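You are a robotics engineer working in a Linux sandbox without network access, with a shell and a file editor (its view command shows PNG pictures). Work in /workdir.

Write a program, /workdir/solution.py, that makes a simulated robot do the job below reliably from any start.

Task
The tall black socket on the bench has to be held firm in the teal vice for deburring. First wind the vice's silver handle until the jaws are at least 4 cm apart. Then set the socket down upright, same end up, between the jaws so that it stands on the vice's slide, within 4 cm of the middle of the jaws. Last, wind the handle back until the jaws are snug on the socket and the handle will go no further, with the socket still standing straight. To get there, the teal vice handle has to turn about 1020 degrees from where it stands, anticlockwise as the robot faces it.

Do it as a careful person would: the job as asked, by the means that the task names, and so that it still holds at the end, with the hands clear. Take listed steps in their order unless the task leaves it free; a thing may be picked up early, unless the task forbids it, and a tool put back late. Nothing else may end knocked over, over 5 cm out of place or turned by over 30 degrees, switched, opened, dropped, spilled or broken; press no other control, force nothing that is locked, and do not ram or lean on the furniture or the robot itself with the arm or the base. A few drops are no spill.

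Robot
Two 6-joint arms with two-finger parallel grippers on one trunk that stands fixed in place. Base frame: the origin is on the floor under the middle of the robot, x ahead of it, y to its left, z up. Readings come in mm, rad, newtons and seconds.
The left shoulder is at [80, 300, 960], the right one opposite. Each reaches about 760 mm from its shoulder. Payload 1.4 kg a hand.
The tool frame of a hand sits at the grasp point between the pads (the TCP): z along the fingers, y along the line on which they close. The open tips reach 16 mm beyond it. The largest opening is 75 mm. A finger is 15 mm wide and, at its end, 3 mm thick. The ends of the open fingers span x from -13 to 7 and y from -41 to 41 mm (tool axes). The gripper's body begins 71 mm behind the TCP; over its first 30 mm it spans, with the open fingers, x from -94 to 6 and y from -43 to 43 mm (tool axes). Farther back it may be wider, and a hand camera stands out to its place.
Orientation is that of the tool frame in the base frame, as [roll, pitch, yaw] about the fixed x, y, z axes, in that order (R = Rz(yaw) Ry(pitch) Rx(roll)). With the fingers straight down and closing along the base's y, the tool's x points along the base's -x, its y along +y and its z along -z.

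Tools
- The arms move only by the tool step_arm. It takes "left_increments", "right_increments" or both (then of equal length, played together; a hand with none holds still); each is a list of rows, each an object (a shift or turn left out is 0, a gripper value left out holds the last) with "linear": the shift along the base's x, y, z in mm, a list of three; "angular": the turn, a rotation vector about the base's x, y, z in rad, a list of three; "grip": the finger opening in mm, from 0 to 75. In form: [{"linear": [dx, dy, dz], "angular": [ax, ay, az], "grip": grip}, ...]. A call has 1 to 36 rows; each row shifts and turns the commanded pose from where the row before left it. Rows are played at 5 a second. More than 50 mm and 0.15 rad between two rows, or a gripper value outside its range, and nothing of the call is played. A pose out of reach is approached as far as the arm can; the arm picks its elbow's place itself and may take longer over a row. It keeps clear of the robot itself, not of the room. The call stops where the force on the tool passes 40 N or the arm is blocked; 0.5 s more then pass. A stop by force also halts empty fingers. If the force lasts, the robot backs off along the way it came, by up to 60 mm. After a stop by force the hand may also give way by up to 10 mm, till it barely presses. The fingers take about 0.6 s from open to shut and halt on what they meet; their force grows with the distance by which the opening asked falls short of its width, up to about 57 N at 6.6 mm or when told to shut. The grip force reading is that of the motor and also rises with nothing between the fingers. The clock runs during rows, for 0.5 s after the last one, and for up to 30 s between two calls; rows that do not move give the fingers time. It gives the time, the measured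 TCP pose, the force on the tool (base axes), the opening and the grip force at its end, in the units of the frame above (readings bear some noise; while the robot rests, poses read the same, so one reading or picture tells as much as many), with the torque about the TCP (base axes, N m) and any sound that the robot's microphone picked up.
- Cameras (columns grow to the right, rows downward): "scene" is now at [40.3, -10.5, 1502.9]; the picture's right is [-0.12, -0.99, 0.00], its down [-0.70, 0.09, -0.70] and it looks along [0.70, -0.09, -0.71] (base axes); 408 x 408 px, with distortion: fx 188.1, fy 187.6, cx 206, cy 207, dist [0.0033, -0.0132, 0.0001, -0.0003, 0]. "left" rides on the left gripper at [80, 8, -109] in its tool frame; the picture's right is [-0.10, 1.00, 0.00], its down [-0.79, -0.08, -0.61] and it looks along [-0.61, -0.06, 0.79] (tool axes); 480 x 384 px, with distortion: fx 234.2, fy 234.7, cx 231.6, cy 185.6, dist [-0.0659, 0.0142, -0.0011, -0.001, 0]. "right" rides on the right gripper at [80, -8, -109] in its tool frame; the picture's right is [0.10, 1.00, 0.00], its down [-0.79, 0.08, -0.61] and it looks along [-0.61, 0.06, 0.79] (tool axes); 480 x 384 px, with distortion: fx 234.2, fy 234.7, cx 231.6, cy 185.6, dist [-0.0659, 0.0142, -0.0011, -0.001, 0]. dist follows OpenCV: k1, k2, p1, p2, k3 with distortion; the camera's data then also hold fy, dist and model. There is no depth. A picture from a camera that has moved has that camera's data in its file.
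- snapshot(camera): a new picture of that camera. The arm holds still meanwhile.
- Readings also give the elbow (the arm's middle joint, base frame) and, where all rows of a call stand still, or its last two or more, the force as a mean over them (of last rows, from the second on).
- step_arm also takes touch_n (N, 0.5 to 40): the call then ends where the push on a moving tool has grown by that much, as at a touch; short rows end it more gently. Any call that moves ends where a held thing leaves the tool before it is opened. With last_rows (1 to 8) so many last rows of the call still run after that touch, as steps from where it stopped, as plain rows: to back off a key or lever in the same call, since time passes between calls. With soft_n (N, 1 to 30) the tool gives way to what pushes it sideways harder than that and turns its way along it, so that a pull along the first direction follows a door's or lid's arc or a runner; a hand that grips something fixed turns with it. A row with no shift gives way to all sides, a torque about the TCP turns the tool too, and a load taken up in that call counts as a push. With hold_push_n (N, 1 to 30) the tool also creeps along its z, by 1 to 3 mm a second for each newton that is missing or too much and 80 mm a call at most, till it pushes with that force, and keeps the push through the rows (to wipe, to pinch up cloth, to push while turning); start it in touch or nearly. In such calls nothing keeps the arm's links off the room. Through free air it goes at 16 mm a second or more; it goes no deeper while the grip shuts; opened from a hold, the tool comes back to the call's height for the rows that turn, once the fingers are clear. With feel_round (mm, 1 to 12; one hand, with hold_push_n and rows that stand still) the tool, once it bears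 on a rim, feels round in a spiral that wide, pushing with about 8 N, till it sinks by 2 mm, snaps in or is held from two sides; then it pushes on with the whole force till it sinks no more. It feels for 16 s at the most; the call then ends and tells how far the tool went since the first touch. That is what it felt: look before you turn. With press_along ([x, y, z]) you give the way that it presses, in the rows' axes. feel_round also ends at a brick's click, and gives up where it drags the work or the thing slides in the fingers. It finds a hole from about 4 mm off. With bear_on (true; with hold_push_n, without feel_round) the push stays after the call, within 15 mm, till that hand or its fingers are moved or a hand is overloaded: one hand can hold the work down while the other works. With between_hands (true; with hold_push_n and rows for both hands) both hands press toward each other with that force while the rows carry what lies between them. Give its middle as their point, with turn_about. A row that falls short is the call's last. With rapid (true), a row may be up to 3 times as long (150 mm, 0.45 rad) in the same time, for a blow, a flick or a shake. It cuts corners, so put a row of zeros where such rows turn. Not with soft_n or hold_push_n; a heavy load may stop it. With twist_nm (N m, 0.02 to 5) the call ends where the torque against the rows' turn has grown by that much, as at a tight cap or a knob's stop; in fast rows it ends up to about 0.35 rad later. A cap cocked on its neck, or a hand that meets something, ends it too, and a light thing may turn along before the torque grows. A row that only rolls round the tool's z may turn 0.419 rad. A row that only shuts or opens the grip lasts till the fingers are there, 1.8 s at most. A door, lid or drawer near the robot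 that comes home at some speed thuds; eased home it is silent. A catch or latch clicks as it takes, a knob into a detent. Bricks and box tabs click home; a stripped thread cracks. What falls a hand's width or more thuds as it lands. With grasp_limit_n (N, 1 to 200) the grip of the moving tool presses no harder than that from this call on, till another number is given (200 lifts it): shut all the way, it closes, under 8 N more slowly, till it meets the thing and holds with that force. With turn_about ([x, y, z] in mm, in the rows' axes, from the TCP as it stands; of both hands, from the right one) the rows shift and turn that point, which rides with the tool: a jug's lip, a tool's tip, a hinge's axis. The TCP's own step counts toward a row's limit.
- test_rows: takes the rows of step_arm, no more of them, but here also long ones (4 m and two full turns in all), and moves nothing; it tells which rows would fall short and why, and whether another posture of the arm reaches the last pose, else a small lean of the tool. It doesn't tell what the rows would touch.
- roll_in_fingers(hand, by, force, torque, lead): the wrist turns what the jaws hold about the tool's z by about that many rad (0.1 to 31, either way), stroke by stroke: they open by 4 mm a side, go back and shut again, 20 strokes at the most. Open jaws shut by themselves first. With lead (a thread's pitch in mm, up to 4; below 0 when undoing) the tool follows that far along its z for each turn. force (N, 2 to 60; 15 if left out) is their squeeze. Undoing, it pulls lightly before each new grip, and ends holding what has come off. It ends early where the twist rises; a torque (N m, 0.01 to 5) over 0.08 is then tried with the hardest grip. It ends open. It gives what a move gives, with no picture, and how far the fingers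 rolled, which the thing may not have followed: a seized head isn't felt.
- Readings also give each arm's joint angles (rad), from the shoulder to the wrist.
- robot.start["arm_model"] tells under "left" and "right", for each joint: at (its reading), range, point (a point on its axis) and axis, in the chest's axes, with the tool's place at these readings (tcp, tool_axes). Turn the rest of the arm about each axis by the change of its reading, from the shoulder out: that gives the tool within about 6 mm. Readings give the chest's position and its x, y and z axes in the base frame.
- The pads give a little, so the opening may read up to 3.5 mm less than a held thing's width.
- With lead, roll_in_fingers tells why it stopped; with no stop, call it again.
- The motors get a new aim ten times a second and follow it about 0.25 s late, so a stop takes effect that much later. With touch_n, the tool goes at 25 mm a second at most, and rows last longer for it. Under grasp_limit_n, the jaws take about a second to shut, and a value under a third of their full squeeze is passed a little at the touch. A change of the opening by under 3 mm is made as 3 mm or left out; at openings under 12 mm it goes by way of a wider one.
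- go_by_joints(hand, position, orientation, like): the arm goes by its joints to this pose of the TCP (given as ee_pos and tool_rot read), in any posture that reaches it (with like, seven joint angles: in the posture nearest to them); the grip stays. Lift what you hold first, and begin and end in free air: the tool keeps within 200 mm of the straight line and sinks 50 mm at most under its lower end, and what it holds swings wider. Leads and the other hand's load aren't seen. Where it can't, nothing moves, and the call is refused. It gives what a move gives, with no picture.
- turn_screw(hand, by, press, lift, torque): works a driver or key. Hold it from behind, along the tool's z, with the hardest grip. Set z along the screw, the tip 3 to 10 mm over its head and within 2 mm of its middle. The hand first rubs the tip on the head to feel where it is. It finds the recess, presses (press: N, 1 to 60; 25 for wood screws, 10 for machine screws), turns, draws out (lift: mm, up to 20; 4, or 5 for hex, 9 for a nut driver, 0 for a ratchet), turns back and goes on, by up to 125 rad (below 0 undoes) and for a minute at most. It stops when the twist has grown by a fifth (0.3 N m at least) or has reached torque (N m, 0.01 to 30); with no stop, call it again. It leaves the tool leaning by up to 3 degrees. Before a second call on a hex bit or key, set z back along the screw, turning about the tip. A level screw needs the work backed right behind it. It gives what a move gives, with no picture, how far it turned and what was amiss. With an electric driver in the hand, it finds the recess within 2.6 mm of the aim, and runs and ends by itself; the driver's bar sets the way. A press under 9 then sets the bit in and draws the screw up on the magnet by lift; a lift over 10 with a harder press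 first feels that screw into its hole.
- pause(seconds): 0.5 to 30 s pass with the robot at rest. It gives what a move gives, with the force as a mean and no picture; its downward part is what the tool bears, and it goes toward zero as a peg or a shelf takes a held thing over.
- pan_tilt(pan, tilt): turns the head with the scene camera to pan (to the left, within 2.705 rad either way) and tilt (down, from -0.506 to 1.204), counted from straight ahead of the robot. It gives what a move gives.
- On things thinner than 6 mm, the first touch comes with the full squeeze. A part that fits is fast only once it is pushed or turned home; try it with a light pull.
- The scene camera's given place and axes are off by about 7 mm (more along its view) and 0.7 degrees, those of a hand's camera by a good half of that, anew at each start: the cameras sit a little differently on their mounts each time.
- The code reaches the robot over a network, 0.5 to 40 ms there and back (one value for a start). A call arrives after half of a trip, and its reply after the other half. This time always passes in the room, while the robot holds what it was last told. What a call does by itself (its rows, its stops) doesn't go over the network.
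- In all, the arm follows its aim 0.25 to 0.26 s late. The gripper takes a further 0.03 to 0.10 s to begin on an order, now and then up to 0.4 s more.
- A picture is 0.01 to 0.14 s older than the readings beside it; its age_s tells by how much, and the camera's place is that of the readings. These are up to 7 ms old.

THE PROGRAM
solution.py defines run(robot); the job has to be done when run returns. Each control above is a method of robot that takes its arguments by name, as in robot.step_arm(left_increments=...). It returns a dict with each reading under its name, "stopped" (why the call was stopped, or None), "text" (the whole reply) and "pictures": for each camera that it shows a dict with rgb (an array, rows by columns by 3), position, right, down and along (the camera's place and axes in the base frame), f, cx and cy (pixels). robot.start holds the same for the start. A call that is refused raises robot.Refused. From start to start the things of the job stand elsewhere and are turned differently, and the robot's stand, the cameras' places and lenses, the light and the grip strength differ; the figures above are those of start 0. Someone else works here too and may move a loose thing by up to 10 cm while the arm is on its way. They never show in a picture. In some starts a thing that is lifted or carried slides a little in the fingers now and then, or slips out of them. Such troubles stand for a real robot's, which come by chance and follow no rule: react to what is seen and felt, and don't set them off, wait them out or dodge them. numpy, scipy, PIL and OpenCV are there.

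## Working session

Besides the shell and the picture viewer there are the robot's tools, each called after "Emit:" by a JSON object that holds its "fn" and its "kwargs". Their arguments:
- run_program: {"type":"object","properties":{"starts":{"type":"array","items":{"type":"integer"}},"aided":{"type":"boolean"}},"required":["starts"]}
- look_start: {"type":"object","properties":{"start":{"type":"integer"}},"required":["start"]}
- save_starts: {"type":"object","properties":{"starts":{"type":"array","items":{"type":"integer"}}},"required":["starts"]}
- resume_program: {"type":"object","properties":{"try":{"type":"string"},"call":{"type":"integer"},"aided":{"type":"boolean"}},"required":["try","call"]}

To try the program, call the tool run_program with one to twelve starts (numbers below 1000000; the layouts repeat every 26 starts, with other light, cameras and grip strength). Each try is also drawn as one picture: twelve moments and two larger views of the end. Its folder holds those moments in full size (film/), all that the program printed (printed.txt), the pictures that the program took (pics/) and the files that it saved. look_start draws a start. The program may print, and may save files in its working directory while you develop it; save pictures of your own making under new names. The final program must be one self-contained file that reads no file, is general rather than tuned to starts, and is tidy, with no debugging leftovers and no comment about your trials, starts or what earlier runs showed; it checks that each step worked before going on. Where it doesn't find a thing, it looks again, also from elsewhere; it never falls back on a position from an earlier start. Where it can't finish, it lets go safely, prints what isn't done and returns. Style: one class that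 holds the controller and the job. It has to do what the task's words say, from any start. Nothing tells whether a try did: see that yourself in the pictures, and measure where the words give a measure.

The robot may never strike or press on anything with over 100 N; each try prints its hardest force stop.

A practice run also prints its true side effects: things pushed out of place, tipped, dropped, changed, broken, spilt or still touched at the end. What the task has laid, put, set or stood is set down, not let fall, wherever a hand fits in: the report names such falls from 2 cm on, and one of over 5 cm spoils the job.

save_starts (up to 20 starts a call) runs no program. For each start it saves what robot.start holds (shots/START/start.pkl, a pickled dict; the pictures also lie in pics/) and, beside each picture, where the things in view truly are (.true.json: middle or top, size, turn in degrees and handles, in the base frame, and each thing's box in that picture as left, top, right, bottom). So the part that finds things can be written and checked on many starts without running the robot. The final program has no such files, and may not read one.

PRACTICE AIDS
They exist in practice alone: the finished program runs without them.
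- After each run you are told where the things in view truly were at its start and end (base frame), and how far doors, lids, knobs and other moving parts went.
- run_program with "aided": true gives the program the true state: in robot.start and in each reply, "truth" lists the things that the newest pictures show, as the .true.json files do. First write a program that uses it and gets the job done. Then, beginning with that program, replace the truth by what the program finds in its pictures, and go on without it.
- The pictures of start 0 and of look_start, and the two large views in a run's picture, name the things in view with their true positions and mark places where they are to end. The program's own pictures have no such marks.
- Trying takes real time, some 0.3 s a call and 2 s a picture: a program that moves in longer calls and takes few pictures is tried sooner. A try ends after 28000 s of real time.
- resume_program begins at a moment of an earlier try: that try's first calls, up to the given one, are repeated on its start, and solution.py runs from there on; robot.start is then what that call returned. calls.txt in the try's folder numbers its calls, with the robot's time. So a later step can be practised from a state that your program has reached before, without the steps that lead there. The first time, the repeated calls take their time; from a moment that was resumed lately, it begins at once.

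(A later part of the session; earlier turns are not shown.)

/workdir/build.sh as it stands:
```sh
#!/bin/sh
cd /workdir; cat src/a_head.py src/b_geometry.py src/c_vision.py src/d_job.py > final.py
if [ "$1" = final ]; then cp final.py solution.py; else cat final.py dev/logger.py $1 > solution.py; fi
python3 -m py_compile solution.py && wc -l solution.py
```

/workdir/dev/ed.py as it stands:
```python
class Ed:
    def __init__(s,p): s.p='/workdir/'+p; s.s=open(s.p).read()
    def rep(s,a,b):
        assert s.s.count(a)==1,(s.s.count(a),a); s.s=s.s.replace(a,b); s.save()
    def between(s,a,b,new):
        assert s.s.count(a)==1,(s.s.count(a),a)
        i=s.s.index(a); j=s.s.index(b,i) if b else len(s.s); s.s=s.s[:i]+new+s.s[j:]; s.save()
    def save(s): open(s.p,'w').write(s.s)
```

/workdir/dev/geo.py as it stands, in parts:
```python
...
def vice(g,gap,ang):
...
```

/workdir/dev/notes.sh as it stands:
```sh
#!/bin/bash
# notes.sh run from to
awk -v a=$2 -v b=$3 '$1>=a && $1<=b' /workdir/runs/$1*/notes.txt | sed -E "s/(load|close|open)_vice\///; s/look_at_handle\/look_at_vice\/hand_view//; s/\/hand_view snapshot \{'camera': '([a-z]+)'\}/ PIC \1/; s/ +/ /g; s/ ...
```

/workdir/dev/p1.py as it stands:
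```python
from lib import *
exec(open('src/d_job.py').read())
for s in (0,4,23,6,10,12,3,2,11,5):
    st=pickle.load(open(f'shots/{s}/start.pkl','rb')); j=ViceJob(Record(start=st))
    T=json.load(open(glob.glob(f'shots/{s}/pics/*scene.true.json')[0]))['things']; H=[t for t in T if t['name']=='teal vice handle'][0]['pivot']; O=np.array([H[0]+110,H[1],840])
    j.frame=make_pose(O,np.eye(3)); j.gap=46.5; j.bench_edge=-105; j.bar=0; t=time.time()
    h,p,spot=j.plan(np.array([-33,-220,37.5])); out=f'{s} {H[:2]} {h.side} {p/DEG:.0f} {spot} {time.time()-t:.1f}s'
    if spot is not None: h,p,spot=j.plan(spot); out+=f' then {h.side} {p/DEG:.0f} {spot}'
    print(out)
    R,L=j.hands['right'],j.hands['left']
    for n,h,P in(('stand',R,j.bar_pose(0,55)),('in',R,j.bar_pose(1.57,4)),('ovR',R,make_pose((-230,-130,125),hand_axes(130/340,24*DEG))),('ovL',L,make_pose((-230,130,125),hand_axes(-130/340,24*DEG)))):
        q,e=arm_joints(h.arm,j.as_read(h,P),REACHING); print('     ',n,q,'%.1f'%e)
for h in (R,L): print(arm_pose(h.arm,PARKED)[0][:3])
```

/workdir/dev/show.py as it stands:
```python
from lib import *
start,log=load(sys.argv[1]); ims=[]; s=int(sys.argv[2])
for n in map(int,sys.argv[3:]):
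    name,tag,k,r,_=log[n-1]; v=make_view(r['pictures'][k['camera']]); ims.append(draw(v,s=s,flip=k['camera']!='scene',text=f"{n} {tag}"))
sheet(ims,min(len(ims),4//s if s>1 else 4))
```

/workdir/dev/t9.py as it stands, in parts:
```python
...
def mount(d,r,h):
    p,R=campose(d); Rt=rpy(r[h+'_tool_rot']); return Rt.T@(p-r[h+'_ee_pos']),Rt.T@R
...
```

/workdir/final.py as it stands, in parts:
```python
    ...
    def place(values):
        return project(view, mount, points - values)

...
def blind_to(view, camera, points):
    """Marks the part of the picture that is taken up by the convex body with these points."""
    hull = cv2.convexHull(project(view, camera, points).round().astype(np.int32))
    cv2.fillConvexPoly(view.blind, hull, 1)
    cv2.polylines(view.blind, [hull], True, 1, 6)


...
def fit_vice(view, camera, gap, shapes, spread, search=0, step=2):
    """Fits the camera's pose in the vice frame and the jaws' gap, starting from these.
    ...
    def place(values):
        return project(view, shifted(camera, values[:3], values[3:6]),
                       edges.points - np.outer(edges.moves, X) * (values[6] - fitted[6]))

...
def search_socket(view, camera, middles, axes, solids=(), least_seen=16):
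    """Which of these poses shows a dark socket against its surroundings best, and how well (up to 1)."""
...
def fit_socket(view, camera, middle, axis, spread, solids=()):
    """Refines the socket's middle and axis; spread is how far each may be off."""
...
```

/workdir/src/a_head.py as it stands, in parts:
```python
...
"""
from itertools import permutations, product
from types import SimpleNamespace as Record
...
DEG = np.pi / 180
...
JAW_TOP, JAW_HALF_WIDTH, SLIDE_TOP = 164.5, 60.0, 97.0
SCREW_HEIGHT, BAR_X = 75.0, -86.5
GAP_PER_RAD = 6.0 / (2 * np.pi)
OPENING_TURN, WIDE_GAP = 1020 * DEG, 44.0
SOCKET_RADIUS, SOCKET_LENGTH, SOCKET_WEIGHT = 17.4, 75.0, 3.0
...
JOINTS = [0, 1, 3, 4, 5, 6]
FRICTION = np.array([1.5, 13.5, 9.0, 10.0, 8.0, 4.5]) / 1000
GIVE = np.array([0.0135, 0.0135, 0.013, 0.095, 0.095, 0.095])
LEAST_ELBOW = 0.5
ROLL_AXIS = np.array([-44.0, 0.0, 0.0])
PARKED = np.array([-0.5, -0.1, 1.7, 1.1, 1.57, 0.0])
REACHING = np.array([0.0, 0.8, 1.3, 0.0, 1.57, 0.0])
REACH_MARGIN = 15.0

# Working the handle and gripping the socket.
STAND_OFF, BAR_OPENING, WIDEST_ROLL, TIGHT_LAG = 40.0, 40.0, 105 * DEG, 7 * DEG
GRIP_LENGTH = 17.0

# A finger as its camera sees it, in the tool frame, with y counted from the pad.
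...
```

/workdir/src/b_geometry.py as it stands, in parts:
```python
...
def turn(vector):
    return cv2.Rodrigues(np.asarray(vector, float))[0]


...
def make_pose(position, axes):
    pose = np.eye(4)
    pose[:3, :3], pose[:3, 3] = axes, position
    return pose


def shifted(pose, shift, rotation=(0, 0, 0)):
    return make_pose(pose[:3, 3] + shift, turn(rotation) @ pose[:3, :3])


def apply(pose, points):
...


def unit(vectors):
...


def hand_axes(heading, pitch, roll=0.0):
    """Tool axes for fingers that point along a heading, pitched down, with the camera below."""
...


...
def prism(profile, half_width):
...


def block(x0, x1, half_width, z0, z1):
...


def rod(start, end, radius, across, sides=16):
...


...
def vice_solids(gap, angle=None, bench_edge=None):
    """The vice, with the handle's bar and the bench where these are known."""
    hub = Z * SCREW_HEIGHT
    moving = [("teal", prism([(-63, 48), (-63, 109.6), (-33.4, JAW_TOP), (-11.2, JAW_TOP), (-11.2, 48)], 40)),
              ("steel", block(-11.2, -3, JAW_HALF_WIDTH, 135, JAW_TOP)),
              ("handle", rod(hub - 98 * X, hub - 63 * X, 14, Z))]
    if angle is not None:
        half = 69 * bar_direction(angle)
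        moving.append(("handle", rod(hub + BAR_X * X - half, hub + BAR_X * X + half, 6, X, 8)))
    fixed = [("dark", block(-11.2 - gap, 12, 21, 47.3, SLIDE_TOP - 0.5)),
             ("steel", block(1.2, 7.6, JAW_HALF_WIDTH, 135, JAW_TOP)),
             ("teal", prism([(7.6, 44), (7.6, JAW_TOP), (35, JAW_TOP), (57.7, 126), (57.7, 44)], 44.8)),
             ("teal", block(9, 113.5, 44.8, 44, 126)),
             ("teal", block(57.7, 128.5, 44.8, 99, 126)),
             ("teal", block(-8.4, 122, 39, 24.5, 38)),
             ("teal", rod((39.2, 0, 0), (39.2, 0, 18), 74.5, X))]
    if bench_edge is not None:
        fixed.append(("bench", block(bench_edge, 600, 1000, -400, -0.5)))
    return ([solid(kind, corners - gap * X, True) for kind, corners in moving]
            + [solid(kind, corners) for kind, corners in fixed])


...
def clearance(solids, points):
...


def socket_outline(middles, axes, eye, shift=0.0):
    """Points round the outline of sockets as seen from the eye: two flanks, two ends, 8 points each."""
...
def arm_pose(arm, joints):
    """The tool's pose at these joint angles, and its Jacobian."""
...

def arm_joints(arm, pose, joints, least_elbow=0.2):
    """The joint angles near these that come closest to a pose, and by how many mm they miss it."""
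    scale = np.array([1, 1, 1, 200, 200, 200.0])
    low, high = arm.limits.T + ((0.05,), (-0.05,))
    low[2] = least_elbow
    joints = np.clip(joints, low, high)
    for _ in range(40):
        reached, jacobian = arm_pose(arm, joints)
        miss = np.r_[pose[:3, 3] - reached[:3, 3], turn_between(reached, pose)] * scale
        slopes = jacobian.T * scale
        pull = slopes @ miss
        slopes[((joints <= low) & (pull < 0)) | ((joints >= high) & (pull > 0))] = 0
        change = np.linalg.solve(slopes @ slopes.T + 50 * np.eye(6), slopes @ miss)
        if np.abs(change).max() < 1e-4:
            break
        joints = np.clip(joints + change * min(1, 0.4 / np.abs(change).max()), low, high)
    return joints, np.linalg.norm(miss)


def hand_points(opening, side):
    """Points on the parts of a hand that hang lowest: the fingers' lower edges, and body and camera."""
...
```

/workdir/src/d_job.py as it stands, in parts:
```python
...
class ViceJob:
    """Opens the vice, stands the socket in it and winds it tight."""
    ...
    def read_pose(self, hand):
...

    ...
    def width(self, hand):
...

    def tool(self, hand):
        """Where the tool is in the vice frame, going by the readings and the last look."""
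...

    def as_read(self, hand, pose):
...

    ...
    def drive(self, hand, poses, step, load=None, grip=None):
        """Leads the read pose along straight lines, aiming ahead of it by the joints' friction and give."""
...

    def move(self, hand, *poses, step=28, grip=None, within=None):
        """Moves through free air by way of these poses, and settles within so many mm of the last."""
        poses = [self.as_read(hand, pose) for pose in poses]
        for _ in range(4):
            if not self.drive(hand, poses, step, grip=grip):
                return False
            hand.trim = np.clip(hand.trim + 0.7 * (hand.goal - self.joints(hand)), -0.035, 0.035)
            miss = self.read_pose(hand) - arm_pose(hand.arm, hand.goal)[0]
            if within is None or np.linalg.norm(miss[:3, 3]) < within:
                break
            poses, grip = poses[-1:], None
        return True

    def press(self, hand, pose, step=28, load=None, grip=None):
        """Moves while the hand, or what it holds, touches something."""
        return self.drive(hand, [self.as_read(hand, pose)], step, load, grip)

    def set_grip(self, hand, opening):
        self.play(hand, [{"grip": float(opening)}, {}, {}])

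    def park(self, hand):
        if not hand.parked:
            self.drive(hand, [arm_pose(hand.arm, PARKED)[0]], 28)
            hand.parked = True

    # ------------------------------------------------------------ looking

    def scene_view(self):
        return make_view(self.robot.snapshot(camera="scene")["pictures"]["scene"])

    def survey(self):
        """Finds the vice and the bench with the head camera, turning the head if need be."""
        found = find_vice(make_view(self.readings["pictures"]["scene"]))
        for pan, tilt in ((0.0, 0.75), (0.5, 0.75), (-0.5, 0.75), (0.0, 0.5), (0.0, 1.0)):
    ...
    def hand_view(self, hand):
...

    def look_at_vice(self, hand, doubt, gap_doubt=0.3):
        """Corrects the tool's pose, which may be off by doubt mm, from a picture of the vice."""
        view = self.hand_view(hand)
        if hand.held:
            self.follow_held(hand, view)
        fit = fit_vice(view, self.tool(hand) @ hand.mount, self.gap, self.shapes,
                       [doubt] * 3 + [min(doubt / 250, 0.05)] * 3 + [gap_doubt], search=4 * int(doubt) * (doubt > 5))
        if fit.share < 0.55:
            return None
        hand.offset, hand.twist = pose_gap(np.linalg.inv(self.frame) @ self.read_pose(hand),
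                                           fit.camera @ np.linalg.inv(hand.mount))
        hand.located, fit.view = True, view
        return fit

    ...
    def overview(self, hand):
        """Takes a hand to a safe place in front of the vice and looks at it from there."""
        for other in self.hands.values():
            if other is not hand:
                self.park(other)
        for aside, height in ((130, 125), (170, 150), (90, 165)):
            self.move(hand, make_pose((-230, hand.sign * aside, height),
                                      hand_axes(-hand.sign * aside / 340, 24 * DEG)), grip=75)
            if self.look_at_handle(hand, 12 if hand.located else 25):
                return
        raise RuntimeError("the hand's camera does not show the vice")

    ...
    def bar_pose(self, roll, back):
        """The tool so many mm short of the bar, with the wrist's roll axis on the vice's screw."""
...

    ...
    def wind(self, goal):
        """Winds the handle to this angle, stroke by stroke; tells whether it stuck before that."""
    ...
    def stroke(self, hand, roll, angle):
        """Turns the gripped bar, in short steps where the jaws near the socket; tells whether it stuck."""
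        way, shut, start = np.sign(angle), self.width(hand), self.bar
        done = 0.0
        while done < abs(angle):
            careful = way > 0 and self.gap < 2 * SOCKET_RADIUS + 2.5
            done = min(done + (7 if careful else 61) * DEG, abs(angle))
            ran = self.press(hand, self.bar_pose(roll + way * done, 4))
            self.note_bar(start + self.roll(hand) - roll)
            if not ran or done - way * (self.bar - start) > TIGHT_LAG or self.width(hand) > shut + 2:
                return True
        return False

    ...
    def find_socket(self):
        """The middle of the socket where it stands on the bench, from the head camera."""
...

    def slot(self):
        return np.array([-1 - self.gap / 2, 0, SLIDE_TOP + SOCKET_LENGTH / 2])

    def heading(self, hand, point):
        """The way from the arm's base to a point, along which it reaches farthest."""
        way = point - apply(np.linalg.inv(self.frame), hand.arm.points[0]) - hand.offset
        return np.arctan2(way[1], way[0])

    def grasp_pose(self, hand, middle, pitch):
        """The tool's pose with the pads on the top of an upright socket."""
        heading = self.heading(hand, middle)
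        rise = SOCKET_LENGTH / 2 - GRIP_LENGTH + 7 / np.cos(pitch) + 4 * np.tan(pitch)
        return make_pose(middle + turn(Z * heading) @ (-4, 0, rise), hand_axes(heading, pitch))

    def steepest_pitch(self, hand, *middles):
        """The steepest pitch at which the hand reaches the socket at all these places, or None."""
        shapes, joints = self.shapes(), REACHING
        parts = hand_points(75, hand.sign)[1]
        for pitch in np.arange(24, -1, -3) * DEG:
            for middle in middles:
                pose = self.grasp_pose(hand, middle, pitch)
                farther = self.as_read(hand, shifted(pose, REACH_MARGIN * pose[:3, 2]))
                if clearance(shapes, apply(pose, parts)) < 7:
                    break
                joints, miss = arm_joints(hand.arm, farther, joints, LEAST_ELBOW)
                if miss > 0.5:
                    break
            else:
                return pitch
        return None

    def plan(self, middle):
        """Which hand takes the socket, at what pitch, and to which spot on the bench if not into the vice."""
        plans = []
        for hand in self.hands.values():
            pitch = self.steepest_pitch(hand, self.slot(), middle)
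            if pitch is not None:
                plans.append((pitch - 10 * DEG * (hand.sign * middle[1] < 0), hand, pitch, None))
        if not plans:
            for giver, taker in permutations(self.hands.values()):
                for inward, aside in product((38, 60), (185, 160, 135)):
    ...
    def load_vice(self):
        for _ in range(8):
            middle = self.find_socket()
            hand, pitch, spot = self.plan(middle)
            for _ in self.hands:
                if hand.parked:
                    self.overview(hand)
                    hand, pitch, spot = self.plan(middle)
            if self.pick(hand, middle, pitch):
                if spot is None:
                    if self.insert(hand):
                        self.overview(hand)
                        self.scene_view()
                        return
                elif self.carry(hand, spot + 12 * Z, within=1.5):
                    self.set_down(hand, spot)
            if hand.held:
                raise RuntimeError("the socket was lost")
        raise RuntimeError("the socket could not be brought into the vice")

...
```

```bash
cd /workdir && dev/notes.sh 010_start2 140 182 150 | grep -v fit_; echo ...;  dev/notes.sh 010_start2 226 245 170; dev/notes.sh 010_start0 258 280 170; python3 dev/show.py 010_start2 1 128 130 131 239
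```

```text
140 wind/stroke/press r t246 at[-135.3 39. 56.5] miss[1.1 -0.2 1.3][0.2 -0.2 -0.2] el1.73 w8.7 S[-28. 0. 134.] t0 H2727
141 wind/stroke/press r t247 at[-134.6 43.5 75.7] miss[0.9 -0.5 0.7][-0.4 -0.2 -0.2] el1.73 w8.7 S[-27. 0. 134.] t0 H2701
142 wind/press r t248 at[-134.6 44.7 76.2] miss[-0. 1.2 0.5][0.3 0. 0.4] el1.73 w39.7 S[-27. 0. 134.] t0 H2701
143 wind/set_grip r t250 at[-134.6 44.7 76.1] miss[-0. 1.2 0.4][0.3 0. 0.4] el1.73 w39.7 S[-27. 0. 134.] t0 H2701
144 wind/move r t251 at[-168.6 40.7 76.8] miss[2.4 -3.2 1.8][0.9 -0.6 -0.3] el1.85 w39.7 S[-27. 0. 134.] t0 H2701
145 wind/face_handle/move r t258 at[-171. -42.5 81.2] miss[0. 1.5 6.2][0.4 -0.1 -0.9] el1.83 w39.7 S[-27. 0. 134.] t0 H2701
146 wind/ snapshot {'camera': 'right'} S[-27. 0. 134.] t0 H2701
147 wind/face_handle/move r t259 at[-171.9 -43.5 71.5] miss[-0.9 0.5 -2.8][-0.3 0.1 0.2] el1.85 w39.7 S[-27. 0. 134.] t0 H2701
148 wind/move r t261 at[-136.8 -41.6 72.3] miss[-1.9 2.4 -2. ][-0.3 0.1 0.4] el1.73 w39.7 S[-27. 0. 134.] t0 H2701
149 wind/set_grip r t262 at[-136.5 -41.6 73.7] miss[-1.6 2.4 -0.6][0.9 -0.3 0.3] el1.73 w8.7 S[-27. 0. 134.] t0 H2698
150 wind/stroke/press r t265 at[-135.7 -20.9 41.6] miss[-0.7 -0.3 5.5][-0.1 -0.2 -0.4] el1.73 w8.7 S[-26. 0. 134.] t0 H2638
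151 wind/stroke/press r t268 at[-134.5 19.2 42.6] miss[-0.5 -4.7 4.5][-0.1 -0.3 -1.6] el1.73 w8.7 S[-25. 0. 134.] t0 H2577
152 wind/stroke/press r t270 at[-133. 37. 75.3] miss[0. -7. 0.3][-0.8 -0.1 -2. ] el1.74 w8.7 S[-24. 0. 134.] t0 H2521
153 wind/press r t271 at[-131.7 36.3 76.8] miss[1.3 -0.7 1.5][0.5 -0.3 0.2] el1.74 w39.7 S[-24. 0. 134.] t0 H2521
154 wind/set_grip r t272 at[-131.7 36.3 76.8] miss[1.3 -0.7 1.5][0.5 -0.3 0.2] el1.74 w39.7 S[-24. 0. 134.] t0 H2521
155 wind/move r t274 at[-166.7 40.2 74.6] miss[1.4 -3.8 -0.2][0.5 -0.2 0.1] el1.85 w39.7 S[-24. 0. 134.] t0 H2521
156 wind/face_handle/move r t280 at[-167. -42.5 78.4] miss[1. 1.5 3.5][0.1 0.3 -0.5] el1.82 w39.7 S[-24. 0. 134.] t0 H2521
157 wind/ snapshot {'camera': 'right'} S[-24. 0. 134.] t0 H2521
158 wind/face_handle/move r t282 at[-168.5 -43.3 72.8] miss[-0.6 0.7 -1.8][-0. -0.1 0.3] el1.84 w39.7 S[-24. 0. 134.] t0 H2521
159 wind/move r t284 at[-132.7 -43.7 75.5] miss[-0.8 0.3 0.9][-0.3 -0.1 0.4] el1.73 w39.7 S[-24. 0. 134.] t0 H2521
160 wind/set_grip r t285 at[-132.7 -43.8 75.3] miss[-0.8 0.2 0.7][0.2 0. 0.3] el1.72 w8.7 S[-24. 0. 134.] t0 H2519
161 wind/stroke/press r t288 at[-132. -21.9 39.1] miss[0. -0.9 2.8][0.1 -0.3 -0.5] el1.72 w8.7 S[-23. 0. 134.] t0 H2458
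162 wind/stroke/press r t290 at[-130.5 20.7 41.1] miss[0.5 -3. 3.2][0.2 -0.4 -1.2] el1.72 w8.7 S[-22. 0. 134.] t0 H2397
163 wind/stroke/press r t293 at[-129.1 39.7 75.3] miss[0.9 -4.3 0.3][-0.7 -0.2 -1.4] el1.71 w8.7 S[-21. 0. 134.] t0 H2341
164 wind/press r t294 at[-129.2 39.7 76.6] miss[-0.1 0. 1.3][0.5 -0.3 0.1] el1.71 w39.7 S[-21. 0. 134.] t0 H2341
165 wind/set_grip r t295 at[-129.1 39.6 76.6] miss[0. 0. 1.3][0.5 -0.3 0.1] el1.71 w39.7 S[-21. 0. 134.] t0 H2341
166 wind/move r t297 at[-164. 40.8 74.3] miss[1.1 -3.1 -0.5][0.3 -0.2 -0.2] el1.84 w39.7 S[-21. 0. 134.] t0 H2341
167 wind/face_handle/move r t303 at[-164.6 -42.3 79.1] miss[0.4 1.7 4.1][-0.2 0.3 -0.5] el1.81 w39.7 S[-21. 0. 134.] t0 H2341
168 wind/ snapshot {'camera': 'right'} S[-21. 0. 134.] t0 H2341
169 wind/face_handle/move r t304 at[-165.6 -42.6 71.1] miss[-0.6 1.4 -3.3][0.2 0.1 0.4] el1.83 w39.7 S[-21. 0. 134.] t0 H2341
170 wind/move r t306 at[-129.6 -41.9 74.2] miss[-0.6 2.1 -0.2][-0.1 0. 0.3] el1.71 w39.7 S[-21. 0. 134.] t0 H2341
171 wind/set_grip r t307 at[-129.7 -42. 75.1] miss[-0.7 2. 0.7][-0.1 -0.2 0.3] el1.71 w8.7 S[-21. 0. 134.] t0 H2339
172 wind/stroke/press r t310 at[-128.9 -20.8 40.7] miss[0.1 -0.1 4.5][-0. -0.4 -0.3] el1.71 w8.7 S[-20. 0. 134.] t0 H2278
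173 wind/stroke/press r t313 at[-127.9 19.9 41.9] miss[0.1 -3.9 3.9][-0.6 -0.5 -1.2] el1.71 w8.7 S[-19. 0. 134.] t0 H2218
174 wind/stroke/press r t314 at[-127.1 24.3 45. ] miss[-0.1 -3.8 3.8][-0. -0.5 -1.2] el1.71 w8.7 S[-19. 0. 134.] t0 H2210
175 wind/stroke/press r t315 at[-127.2 27.8 48.4] miss[-0.3 -4.3 3.5][-0.3 -0.4 -1.3] el1.71 w8.7 S[-19. 0. 134.] t0 H2204
176 wind/stroke/press r t317 at[-126.9 30.9 51.8] miss[-0.1 -4.6 2.8][-0.3 -0.3 -1.4] el1.71 w8.7 S[-19. 0. 134.] t0 H2197
177 wind/stroke/press r t318 at[-126.8 33.5 55.7] miss[-0.1 -4.9 2.1][-0.8 -0.2 -1.5] el1.71 w8.7 S[-19. 0. 134.] t0 H2190
178 wind/stroke/press r t319 at[-126.4 35.6 60.1] miss[0.1 -5.1 1.7][-0.7 -0.3 -1.5] el1.71 w8.7 S[-19. 0. 134.] t0 H2183
179 wind/stroke/press r t321 at[-126.6 37.3 64.6] miss[-0.2 -5.1 1.1][-0.8 -0.2 -1.6] el1.71 w8.7 S[-19. 0. 134.] t0 H2176
180 wind/stroke/press r t322 at[-126.3 38.5 69.5] miss[0. -5. 0.8][-0.6 -0.1 -1.7] el1.71 w8.7 S[-19. 0. 134.] t0 H2169
181 wind/stroke/press r t323 at[-125.9 38.7 74.4] miss[0.3 -5.3 0.3][-1.1 -0.1 -1.6] el1.71 w8.7 S[-18. 0. 134.] t0 H2162
182 wind/stroke/press r t324 at[-126. 38.8 75.1] miss[0.1 -5.2 0.1][-1. 0. -1.6] el1.71 w8.7 S[-18. 0. 134.] t0 H2161
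...
226 wind/stroke/press r t387 at[-124.1 -41.3 65.7] miss[-1.1 1.3 1.9][-1.2 -0.1 0.2] el1.69 w8.7 S[-18. 0. 134.] t0 H1967
227 wind/stroke/press r t389 at[-123.7 -39.6 60.6] miss[-0.8 1.3 1.9][-0.7 -0.2 0.1] el1.69 w8.7 S[-18. 0. 134.] t0 H1959
228 wind/stroke/press r t390 at[-123.3 -37. 56. ] miss[-0.5 1.6 2.2][-0.3 -0.3 0.1] el1.69 w8.7 S[-18. 0. 134.] t0 H1952
229 wind/stroke/press r t391 at[-123.2 -34.7 52.4] miss[-0.5 1. 3.1][-0.7 -0.3 0.2] el1.69 w8.7 S[-18. 0. 134.] t0 H1945
230 wind/stroke/press r t393 at[-123.6 -31.7 48.6] miss[-1. 0.6 3.4][-0.8 -0.4 0.1] el1.69 w8.7 S[-18. 0. 134.] t0 H1938
231 wind/stroke/press r t394 at[-123.1 -28.6 45.5] miss[-0.6 -0.1 4.1][-1.8 -0.5 0.1] el1.69 w8.7 S[-18. 0. 134.] t0 H1932
232 wind/stroke/press r t395 at[-123.2 -26. 43.3] miss[-0.8 -1.8 5.1][-4.1 -0.6 -0.2] el1.69 w8.7 S[-18. 0. 134.] t0 H1928
233 wind/stroke/press r t397 at[-122.8 -24.5 42.3] miss[-0.5 -5. 6.9][-7.6 -0.4 -0.4] el1.69 w8.7 S[-18. 0. 134.] t0 H1925
234 wind/press r t398 at[-123.1 -24.2 39.9] miss[-0.3 0.3 -2.4][0.2 0.4 0.1] el1.69 w39.7 S[-18. 0. 134.] t0 H1925
235 wind/set_grip r t399 at[-123.1 -24.2 39.9] miss[-0.3 0.3 -2.4][0.2 0.4 0.1] el1.69 w39.7 S[-18. 0. 134.] t0 H1925
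236 wind/move r t400 at[-158.3 -27.7 36.7] miss[-0. -3.3 -1.6][0.5 0.5 -0.1] el1.82 w39.7 S[-18. 0. 134.] t0 H1925
237 leave_handle/move r t402 at[-172.1 -1.5 32. ] miss[1.1 -1.4 1. ][0.4 -0.2 -0. ] el1.86 w39.7 S[-18. 0. 134.] t0 H1925
238 leave_handle/overview/move r t404 at[-229.4 -126.6 125.2] miss[0.6 3.4 0.2][-0.1 -0.4 0.9] el2.31 w74.7 S[-18. 0. 134.] t0 H1925
239 leave_handle/overview/ snapshot {'camera': 'right'} S[-18. 0. 134.] t0 H1925
239 fit_vice share 0.86 n233 d[-2.7 4.6 3.1][-0.1 0.4 -0.2] gap 31.7>34.7
239 fit_bar -394 0.98
240 scene_view snapshot {'camera': 'scene'} S[-18. 0. 134.] t0 H1925
258 wind/move r t437 at[-125. -41.2 73.3] miss[-2. 2.8 -0.8][0.1 0.1 0.2] el1.23 w39.5 S[-18. 17. 134.] t0 H1981
259 wind/set_grip r t438 at[-124.3 -41.1 74.3] miss[-1.3 2.9 0.2][0.2 -0.2 0.2] el1.22 w8.6 S[-18. 17. 134.] t0 H1979
260 wind/stroke/press r t440 at[-124.2 -41.2 71.1] miss[-1.2 2.4 2.4][-0.9 -0.2 0.1] el1.22 w8.6 S[-18. 17. 134.] t0 H1973
261 wind/stroke/press r t441 at[-124. -40.3 66.1] miss[-1.1 2.2 2.5][-0.9 -0.1 0.1] el1.22 w8.6 S[-18. 17. 134.] t0 H1966
262 wind/stroke/press r t442 at[-124.3 -38.7 61.2] miss[-1.5 2. 2.7][-0.8 -0.2 -0. ] el1.22 w8.6 S[-18. 17. 134.] t0 H1959
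263 wind/stroke/press r t444 at[-124.1 -36.5 56.6] miss[-1.5 1.9 3. ][-0.7 -0.3 0. ] el1.22 w8.6 S[-18. 17. 134.] t0 H1952
264 wind/stroke/press r t445 at[-123.9 -34.1 52.7] miss[-1.3 1.5 3.6][-0.7 -0.3 -0.1] el1.22 w8.6 S[-18. 17. 134.] t0 H1944
265 wind/stroke/press r t446 at[-123.9 -31.1 49.2] miss[-1.5 1. 4.3][-1. -0.4 -0.2] el1.22 w8.6 S[-18. 17. 134.] t0 H1938
266 wind/stroke/press r t448 at[-123.9 -27.9 45.9] miss[-1.6 0.3 4.7][-1.8 -0.5 -0.3] el1.22 w8.6 S[-18. 17. 134.] t0 H1932
267 wind/stroke/press r t449 at[-123.8 -25.6 44. ] miss[-1.6 -1.7 5.9][-4.1 -0.4 -0.5] el1.22 w8.6 S[-18. 17. 134.] t0 H1927
268 wind/stroke/press r t450 at[-123.4 -24.3 42.6] miss[-1.4 -5.1 7.2][-8.1 -0.3 -0.7] el1.22 w8.6 S[-18. 17. 134.] t0 H1925
269 wind/press r t451 at[-122.4 -25.4 35.9] miss[1. -1.1 -6.7][-0.3 0.9 0.5] el1.22 w39.8 S[-18. 17. 134.] t0 H1925
270 wind/set_grip r t452 at[-122.4 -25.4 35.9] miss[1. -1.1 -6.7][-0.3 0.9 0.5] el1.22 w39.8 S[-18. 17. 134.] t0 H1925
271 wind/move r t454 at[-156.4 -28.8 35.3] miss[1.7 -4. -3.4][-0.1 0.6 -0.5] el1.41 w39.8 S[-18. 17. 134.] t0 H1925
272 leave_handle/move r t456 at[-172.7 -1.6 29.6] miss[0.4 -1.6 -1.4][0. -0.1 -0. ] el1.49 w39.8 S[-18. 17. 134.] t0 H1925
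273 leave_handle/overview/move r t458 at[-231.5 -125.5 127.9] miss[-1.5 4.5 2.9][0.1 -0. 0.8] el2.00 w74.6 S[-18. 17. 134.] t0 H1925
274 leave_handle/overview/ snapshot {'camera': 'right'} S[-18. 17. 134.] t0 H1925
274 fit_vice share 0.83 n240 d[-6.4 6.6 2.4][0.6 0.1 -0. ] gap 31.6>34.0
274 fit_bar -394 0.98
275 scene_view snapshot {'camera': 'scene'} S[-18. 17. 134.] t0 H1925
```

View /workdir/m1.png

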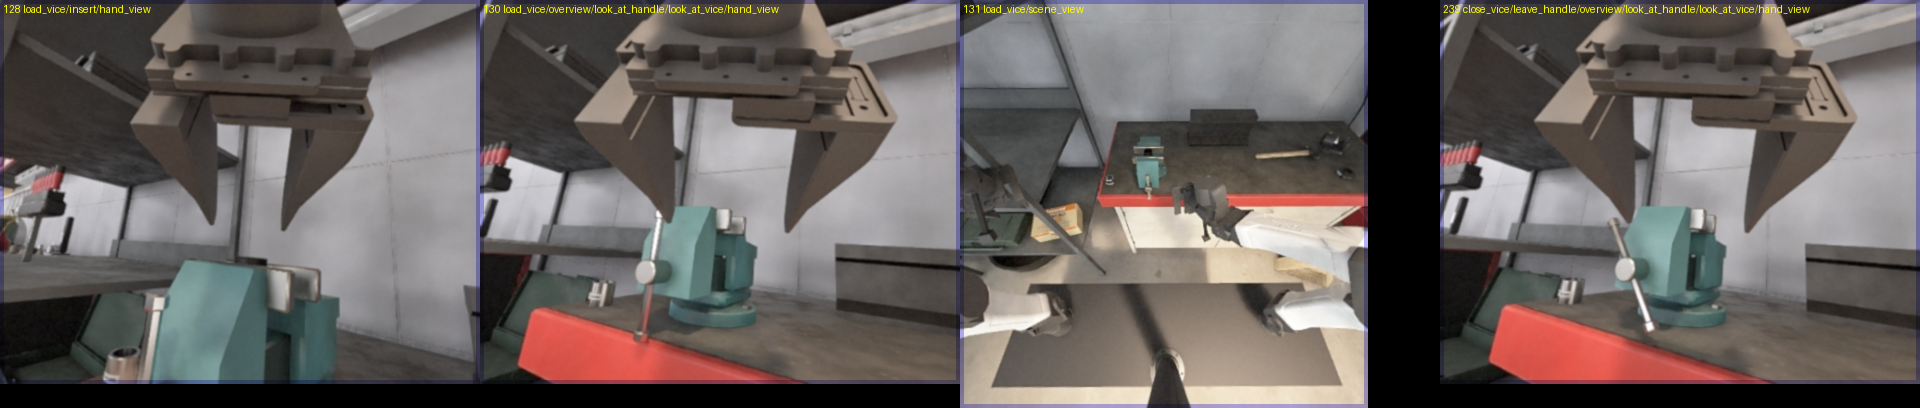

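```bash
cd /workdir && cp -r src src_v1 && cat > dev/edit1.py <<'EOF'
from ed import Ed
a=Ed('src/a_head.py')
a.rep("SCREW_HEIGHT, BAR_X = 75.0, -86.5","SCREW_HEIGHT, BAR_X = 75.0, -83.5")
a.rep("OPENING_TURN, WIDE_GAP = 1020 * DEG, 44.0","OPENING_TURN, WIDE_GAP = 1020 * DEG, 47.0")
a.rep("FRICTION = np.array([1.5, 13.5, 9.0, 10.0, 8.0, 4.5]) / 1000","FRICTION = np.array([2.0, 12.5, 7.5, 8.5, 6.0, 4.0]) / 1000")
a.rep("LEAST_ELBOW = 0.5\n","LEAST_ELBOW, EASY_ELBOW = 0.55, 1.05\n")
a.rep("REACH_MARGIN = 15.0\n","")
a.rep("GRIP_LENGTH = 17.0\n","GRIP_LENGTH, ENTRY_LIFT = 17.0, 12.0\nCLEAR_X = -230.0\n")
a.rep("from itertools import permutations, product","from itertools import product")
b=Ed('src/b_geometry.py')
b.between('    moving = [("teal", prism([(-63','    if angle is not None','''    moving = [("teal", prism([(-60, 48), (-60, 109.6), (-30.4, JAW_TOP), (-8.2, JAW_TOP), (-8.2, 48)], 40)),
              ("steel", block(-8.2, 0, JAW_HALF_WIDTH, 135, JAW_TOP)),
              ("handle", rod(hub - 95 * X, hub - 60 * X, 14, Z))]
''')
b.rep("block(-11.2 - gap, 12","block(-8.2 - gap, 12")
b.rep("def arm_joints(arm, pose, joints, least_elbow=0.2):","def arm_joints(arm, pose, joints):")
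b.rep("low[2] = least_elbow","low[2] = 0.2")
d=Ed('src/d_job.py')
d.between("    def move(self, hand, *poses","    def press(",'''    def move(self, hand, *poses, step=28, grip=None, within=np.inf):
        """Moves through free air by way of these poses; tells whether it got within so many mm of the last."""
        poses = [self.as_read(hand, pose) for pose in poses]
        for _ in range(4):
            if not self.drive(hand, poses, step, grip=grip):
                return False
            lag = np.clip(hand.goal - self.joints(hand), -0.012, 0.012)
            hand.trim = np.clip(hand.trim + 0.25 * lag, -0.03, 0.03)
            if np.linalg.norm((self.read_pose(hand) - arm_pose(hand.arm, hand.goal)[0])[:3, 3]) < within:
                return True
            poses, grip = poses[-1:], None
        return False

''')
d.between("    def park(self","    # ------------------------------------------------------------ looking",'''    def withdraw(self, hand):
        """Draws a hand straight back until it is well in front of the vice and the bench."""
        pose = self.tool(hand)
        if pose[0, 3] > CLEAR_X + 15:
            self.move(hand, shifted(pose, pose[:3, 2] * (1, 1, 0) * (CLEAR_X - pose[0, 3]) / max(pose[0, 2], 0.5)))

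    def park(self, hand):
        if not hand.parked:
            if hand.located:
                self.withdraw(hand)
            self.drive(hand, [arm_pose(hand.arm, PARKED)[0]], 28)
            hand.parked = True

''')
d.between("        fit = fit_vice(view, self.tool(hand) @ hand.mount","        hand.offset, hand.twist = pose_gap",'''        spread = [doubt] * 3 + [min(doubt / 250, 0.05)] * 3 + [gap_doubt]
        for search in (4 * doubt, 0, 8 * doubt):
            fits.append(fit_vice(view, self.tool(hand) @ hand.mount, self.gap, self.shapes, spread, search))
            if fits[-1].share > 0.75:
                break
        fit = max(fits, key=lambda one: one.share)
        if fit.share < 0.6:
            return None
''')
d.rep('''        view = self.hand_view(hand)
        if hand.held:''','''        view, fits = self.hand_view(hand), []
        if hand.held:''')
d.rep("make_pose((-230, hand.sign * aside, height)","make_pose((CLEAR_X, hand.sign * aside, height)")
d.rep('''            careful = way > 0 and self.gap < 2 * SOCKET_RADIUS + 2.5
            done = min(done + (7 if careful else 61) * DEG, abs(angle))
''','''            free = (self.gap - 2 * SOCKET_RADIUS - 1.8) / GAP_PER_RAD if way > 0 else np.inf
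            done = min(done + np.clip(free, 7 * DEG, 61 * DEG), abs(angle))
''')
d.between("    def slot(self):",None,'''    def slot(self):
        return np.array([-1.5 - self.gap / 2, 0, SLIDE_TOP + SOCKET_LENGTH / 2])

    def heading(self, hand, point):
        """The way from the arm's base to a point, along which it reaches farthest."""
        way = point - apply(np.linalg.inv(self.frame), hand.arm.points[0]) - hand.offset
        return np.arctan2(way[1], way[0])

    def slot_heading(self, hand):
        """The heading for the vice's slot, slanted enough for the camera to pass beside the handle."""
        return -hand.sign * max(-hand.sign * self.heading(hand, self.slot()), 20 * DEG)

    def grasp_pose(self, hand, middle, pitch):
        """The tool's pose with the pads on the top of an upright socket."""
        heading = self.heading(hand, middle)
        rise = SOCKET_LENGTH / 2 - GRIP_LENGTH + 7 / np.cos(pitch) + 4 * np.tan(pitch)
        return make_pose(middle + turn(Z * heading) @ (-4, 0, rise), hand_axes(heading, pitch))

    def best_pitch(self, hand, *middles):
        """How easily, and at what pitch, a hand holds the socket at all these places; below 0 if it cannot."""
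        shapes, parts, choices = self.shapes(), hand_points(75, hand.sign)[1], [(-1.0, 0.0)]
        for pitch in np.arange(6, 34, 3) * DEG:
            elbow = EASY_ELBOW
            for middle in middles:
                pose = self.grasp_pose(hand, middle, pitch)
                joints, miss = arm_joints(hand.arm, self.as_read(hand, pose), REACHING)
                elbow = min(elbow, joints[2] * (miss < 0.5 and clearance(shapes, apply(pose, parts)) > 7))
            if elbow > LEAST_ELBOW:
                choices.append((elbow - abs(pitch - 24 * DEG) / 2, pitch))
        return max(choices)

    def plan(self, middle):
        """Which hand takes the socket, at what pitch, and to which spot on the bench if not into the vice."""
        def onward(hand, source):
            ease, pitch = self.best_pitch(hand, self.slot() + ENTRY_LIFT * Z, source)
            return ease - 0.1 * (hand.sign * source[1] < 0), pitch

        plans = [(*onward(hand, middle), hand, None) for hand in self.hands.values()]
        if max(plan[0] for plan in plans) < EASY_ELBOW - 0.35:
            for inward, aside in product((40, 60), (-185, -160, -140)):
                spot = np.array([self.bench_edge + inward, aside, SOCKET_LENGTH / 2])
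                then = max(onward(hand, spot)[0] for hand in self.hands.values())
                for hand in self.hands.values():
                    ease, pitch = self.best_pitch(hand, middle, spot)
                    plans.append((min(ease, then) - 0.25 + then / 10, pitch, hand, spot))
        ease, pitch, hand, spot = max(plans, key=lambda plan: plan[0])
        if ease < 0:
            raise RuntimeError("the socket is out of reach")
        return hand, pitch, spot

    def look_at_socket(self, hand, middle, doubt):
        """The standing socket within doubt mm of this place, as the hand's camera shows it."""
        view, camera = self.hand_view(hand), self.tool(hand) @ hand.mount
        level, upward = np.linspace(-doubt, doubt, 17), np.linspace(-14, 14, 9)
        middle, _, merit = search_socket(view, camera, middle + np.array(list(product(level, level, upward))), Z)
        fit = fit_socket(view, camera, middle, Z, [8, 8, 8, 0.02, 0.02, 0.02])
        return fit if merit > 0.55 and fit.share > 0.65 else None

    def follow_held(self, hand, view):
        """Measures how the socket sits in the fingers, and hides it from the view."""
        held = hand.held
        axes = np.array([turn(Y * angle) @ held.axis for angle in np.arange(-12, 13, 2) * DEG])
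        tops = held.middle + np.outer(SOCKET_LENGTH / 2 + np.arange(-14, 5), held.axis)
        middles = (tops[:, None] - axes * SOCKET_LENGTH / 2).reshape(-1, 3)
        middle, axis, merit = search_socket(view, hand.mount, middles, np.tile(axes, (len(tops), 1)), least_seen=12)
        fit = fit_socket(view, hand.mount, middle, axis, [2, 0.5, 2, 0.01, 0.02, 0.01])
        if merit > 0.55 and fit.share > 0.7:
            held.middle, held.axis = fit.middle, fit.axis
        blind_to(view, hand.mount, socket_outline(held.middle, held.axis, hand.mount[:3, 3]))

    def holds_socket(self, hand):
        return abs(self.width(hand) - 2 * SOCKET_RADIUS + 1.5) < 3.5

    def pick(self, hand, middle, pitch):
        """Grips the socket and lifts it; tells whether it was there and is held."""
        def short_of(back):
            pose = self.grasp_pose(hand, middle, pitch)
            return shifted(pose, back * (0.3 * Z - turn(Z * self.heading(hand, middle)) @ X))

        self.move(hand, short_of((middle[0] - CLEAR_X) / np.cos(self.heading(hand, middle))), short_of(85), grip=75)
        for back, doubt in ((35, 32), (0, 14), (0, 10), (0, 10), (0, 10), (None, 10)):
            seen = self.look_at_socket(hand, middle, doubt)
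            if not seen:
                return False
            middle = seen.middle
            miss = turn(-Z * self.heading(hand, middle)) @ (short_of(0) - self.tool(hand))[:3, 3]
            if np.all(np.abs(miss) < (2.5, 2, 2)) or back is None:
                break
            if not self.move(hand, short_of(back), step=12):
                return False
        to_tool = np.linalg.inv(self.tool(hand))
        top = apply(to_tool, middle + seen.axis * SOCKET_LENGTH / 2) * (1, 0, 1)
        axis = unit(to_tool[:3, :3] @ seen.axis * (1, 0, 1))
        self.set_grip(hand, 0)
        if not self.holds_socket(hand):
            self.set_grip(hand, 75)
            return False
        hand.held = Record(middle=top - axis * SOCKET_LENGTH / 2, axis=axis, source=middle)
        self.press(hand, self.tool(hand), load=SOCKET_WEIGHT)
        return self.carry(hand, middle + 25 * Z, step=8)

    def carry_pose(self, hand, middle, heading=None):
        """The tool's pose with the held socket upright at this place."""
        axis = hand.held.axis
        axes = hand_axes(self.heading(hand, middle) if heading is None else heading, np.arctan2(-axis[2], -axis[0]))
        axes = turn(np.cross(axes @ axis, Z)) @ axes
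        return make_pose(middle - axes @ hand.held.middle, axes)

    def held_at(self, hand):
        return apply(self.tool(hand), hand.held.middle)

    def carry(self, hand, *middles, heading=None, **options):
        """Moves the held socket by way of these places; tells whether it got there, still held."""
        ran = self.move(hand, *[self.carry_pose(hand, middle, heading) for middle in middles], **options)
        return ran and self.holds_socket(hand)

    def carry_to(self, hand, goal):
        """Carries the socket to a place beside the vice, over the vice if that lies between."""
        here, way = self.held_at(hand), []
        if here[1] * goal[1] < 0:
            over = np.array([-60, np.sign(goal[1]) * 90, JAW_TOP + SOCKET_LENGTH / 2 + 20])
            way = [(*here[:2], max(here[2], 120)), over * (1, -1, 1), over, (*goal[:2], max(goal[2], 120))]
        return self.carry(hand, *np.array([*way, goal]))

    def set_down(self, hand, middle, heading=None):
        """Lowers the socket until its weight is taken, lets go and draws the hand away."""
        pose = self.carry_pose(hand, middle, heading)
        self.press(hand, pose, step=3)
        self.press(hand, shifted(pose, -Z), load=0.0)
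        for more in (4, 9):
            self.set_grip(hand, 2 * SOCKET_RADIUS + more)
        hand.held = None
        self.move(hand, shifted(pose, 32 * Z - 6 * pose[:3, 2]), step=8, within=7)
        self.withdraw(hand)

    def stand_on_bench(self, hand, spot):
        """Sets the held socket down at a spot on the bench, going by a look at the vice on the way."""
        if self.carry_to(hand, spot + 25 * Z):
            self.follow_held(hand, self.hand_view(hand))
            if self.carry(hand, spot + 10 * Z, step=8):
                self.set_down(hand, spot)

    def lowest_middle(self, hand):
        """The middle of the held socket in the vice, as low as the slide and the jaws under the fingers let it."""
        middle, shapes = self.slot(), self.shapes()
        fingers = hand_points(2 * SOCKET_RADIUS, hand.sign)[0]
        while clearance(shapes, apply(self.carry_pose(hand, middle, self.slot_heading(hand)), fingers)) < 0:
            middle = middle + Z / 2
        return middle

    def beside_slot(self, hand, distance):
        return self.lowest_middle(hand) + (0, hand.sign * distance, ENTRY_LIFT)

    def line_up(self, hand, distance, slack):
        """Brings the held socket so far from the jaws' middle, until a picture shows it in line with the slot."""
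        for _ in range(5):
            if not self.carry(hand, self.beside_slot(hand, distance), heading=self.slot_heading(hand), step=10):
                return False
            if self.look_at_vice(hand, 12 if distance > 100 else 8):
                if np.all(np.abs(self.held_at(hand) - self.beside_slot(hand, distance)) < slack):
                    return True
        return False

    def insert(self, hand):
        """Brings the held socket between the jaws from the hand's own side and sets it down."""
        if not self.carry_to(hand, self.beside_slot(hand, 135)):
            return False
        for distance, slack in ((120, 15), (90, (2.5, 6, 4)), (58, (3, 8, 5)), (28, (3, 8, 5)), (0, (3, 5, 6))):
            if not self.line_up(hand, distance, slack):
                return False
        self.set_down(hand, self.lowest_middle(hand), self.slot_heading(hand))
        return True

    def free_hand(self, hand):
        """After a carry that failed: stands the socket back on the bench if it is still held."""
        if self.holds_socket(hand):
            here = self.held_at(hand)
            if abs(here[1]) < 120 and here[2] < JAW_TOP:
                self.carry(hand, np.array([here[0], np.sign(here[1] + hand.sign * 20) * 135, here[2] + 5]),
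                           heading=self.slot_heading(hand), step=10)
            self.stand_on_bench(hand, hand.held.source)
        if hand.held and not self.holds_socket(hand):
            hand.held, hand.load = None, 0.0
            self.move(hand, shifted(self.tool(hand), 30 * Z))

    def stands_in_vice(self, hand):
        """Whether the socket's top shows above the jaws, where it is when it stands on the slide."""
        spots = self.slot() + np.array(list(product(np.arange(-9, 10, 1.5), np.arange(-24, 25, 1.5), [0])))
        for aside in (75, 40):
            self.move(hand, make_pose((-170, hand.sign * aside, 230), hand_axes(-hand.sign * aside / 170, 24 * DEG)),
                      grip=75)
            seen = self.look_at_vice(hand, 12)
            if seen:
                middle, _, merit = search_socket(seen.view, seen.camera, spots, Z, self.shapes(), least_seen=8)
                fit = fit_socket(seen.view, seen.camera, middle, Z, [3, 3, 3, 0.005, 0.005, 0.005], self.shapes())
                if merit > 0.6 and fit.share > 0.6:
                    return True
        return False

    def load_vice(self):
        for _ in range(8):
            middle = self.find_socket()
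            hand, pitch, spot = self.plan(middle)
            while hand.parked:
                self.overview(hand)
                hand, pitch, spot = self.plan(middle) if not all(h.located for h in self.hands.values()) else (hand, pitch, spot)
            if self.pick(hand, middle, pitch):
                if spot is not None:
                    self.stand_on_bench(hand, spot)
                elif self.insert(hand) and self.stands_in_vice(hand):
                    return
            if hand.held:
                self.free_hand(hand)
            if hand.held:
                raise RuntimeError("the socket could not be set down")
        raise RuntimeError("the socket could not be brought into the vice")

    def close_vice(self):
        """Winds the jaws onto the socket until the handle sticks."""
        self.overview(self.winder)
        for _ in range(3):
            stuck = self.wind(self.bar + (self.gap - 2 * SOCKET_RADIUS + 3) / GAP_PER_RAD)
            if not stuck or self.gap < 2 * SOCKET_RADIUS + 2:
                break
        self.move(self.winder, self.bar_pose(0, STAND_OFF + 15))
        if not stuck or self.gap >= 2 * SOCKET_RADIUS + 2:
            raise RuntimeError("the jaws do not come up against the socket")
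        self.withdraw(self.winder)
        if not self.stands_in_vice(self.winder):
            raise RuntimeError("the socket is not seen standing in the vice")

    def run(self):
        try:
            self.survey()
            self.overview(self.winder)
            for step in (self.open_vice, self.load_vice, self.close_vice):
                step()
                self.to_do.pop(0)
        except (RuntimeError, self.robot.Refused) as trouble:
            print(f"Stopped because {trouble}. Not done: {'; '.join(self.to_do)}.")
        else:
            print("The socket stands clamped in the vice.")
        for hand in self.hands.values():
            self.park(hand)


def run(robot):
    ViceJob(robot).run()
''')
d.rep('''            while hand.parked:
                self.overview(hand)
                hand, pitch, spot = self.plan(middle) if not all(h.located for h in self.hands.values()) else (hand, pitch, spot)
''','''            self.overview(hand)
''')
EOF
cd dev && python3 edit1.py && cd .. && sed -i 's/j.gap=46.5/j.gap=49.5/; s/^    R,L=.*//; /for n,h,P in/d; /q,e=arm_joints/d; /^for h in (R,L)/d' dev/p1.py && sed -i 's/j.bench_edge=-105/j.bench_edge=-110/' dev/p1.py && python3 dev/p1.py
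```

```text
0 [633.0, 70.0] right 24 [ -70.  -140.    37.5] 2.2s then left 12 None
4 [633.0, 20.0] right 6 None 0.2s
23 [583.0, -30.0] right 21 None 0.1s
6 [583.0, 20.0] right 15 None 0.1s
10 [583.0, 70.0] right 9 None 0.1s
12 [583.0, 120.0] left 12 None 0.1s
3 [533.0, 20.0] right 24 None 0.1s
2 [533.0, 70.0] right 21 None 0.1s
11 [533.0, 120.0] left 24 None 0.1s
5 [533.0, 170.0] left 24 None 0.1s
```

```bash
cd /workdir && cat > dev/edit2.py <<'EOF'
from ed import Ed
d=Ed('src/d_job.py')
d.rep('''            hand, pitch, spot = self.plan(middle)
            self.overview(hand)
''','''            self.overview(self.plan(middle)[0])
            hand, pitch, spot = self.plan(middle)
            if hand.parked:
                self.overview(hand)
''')
EOF
cd dev && python3 edit2.py && cd .. && ./build.sh
```

```text
1110 solution.py
```

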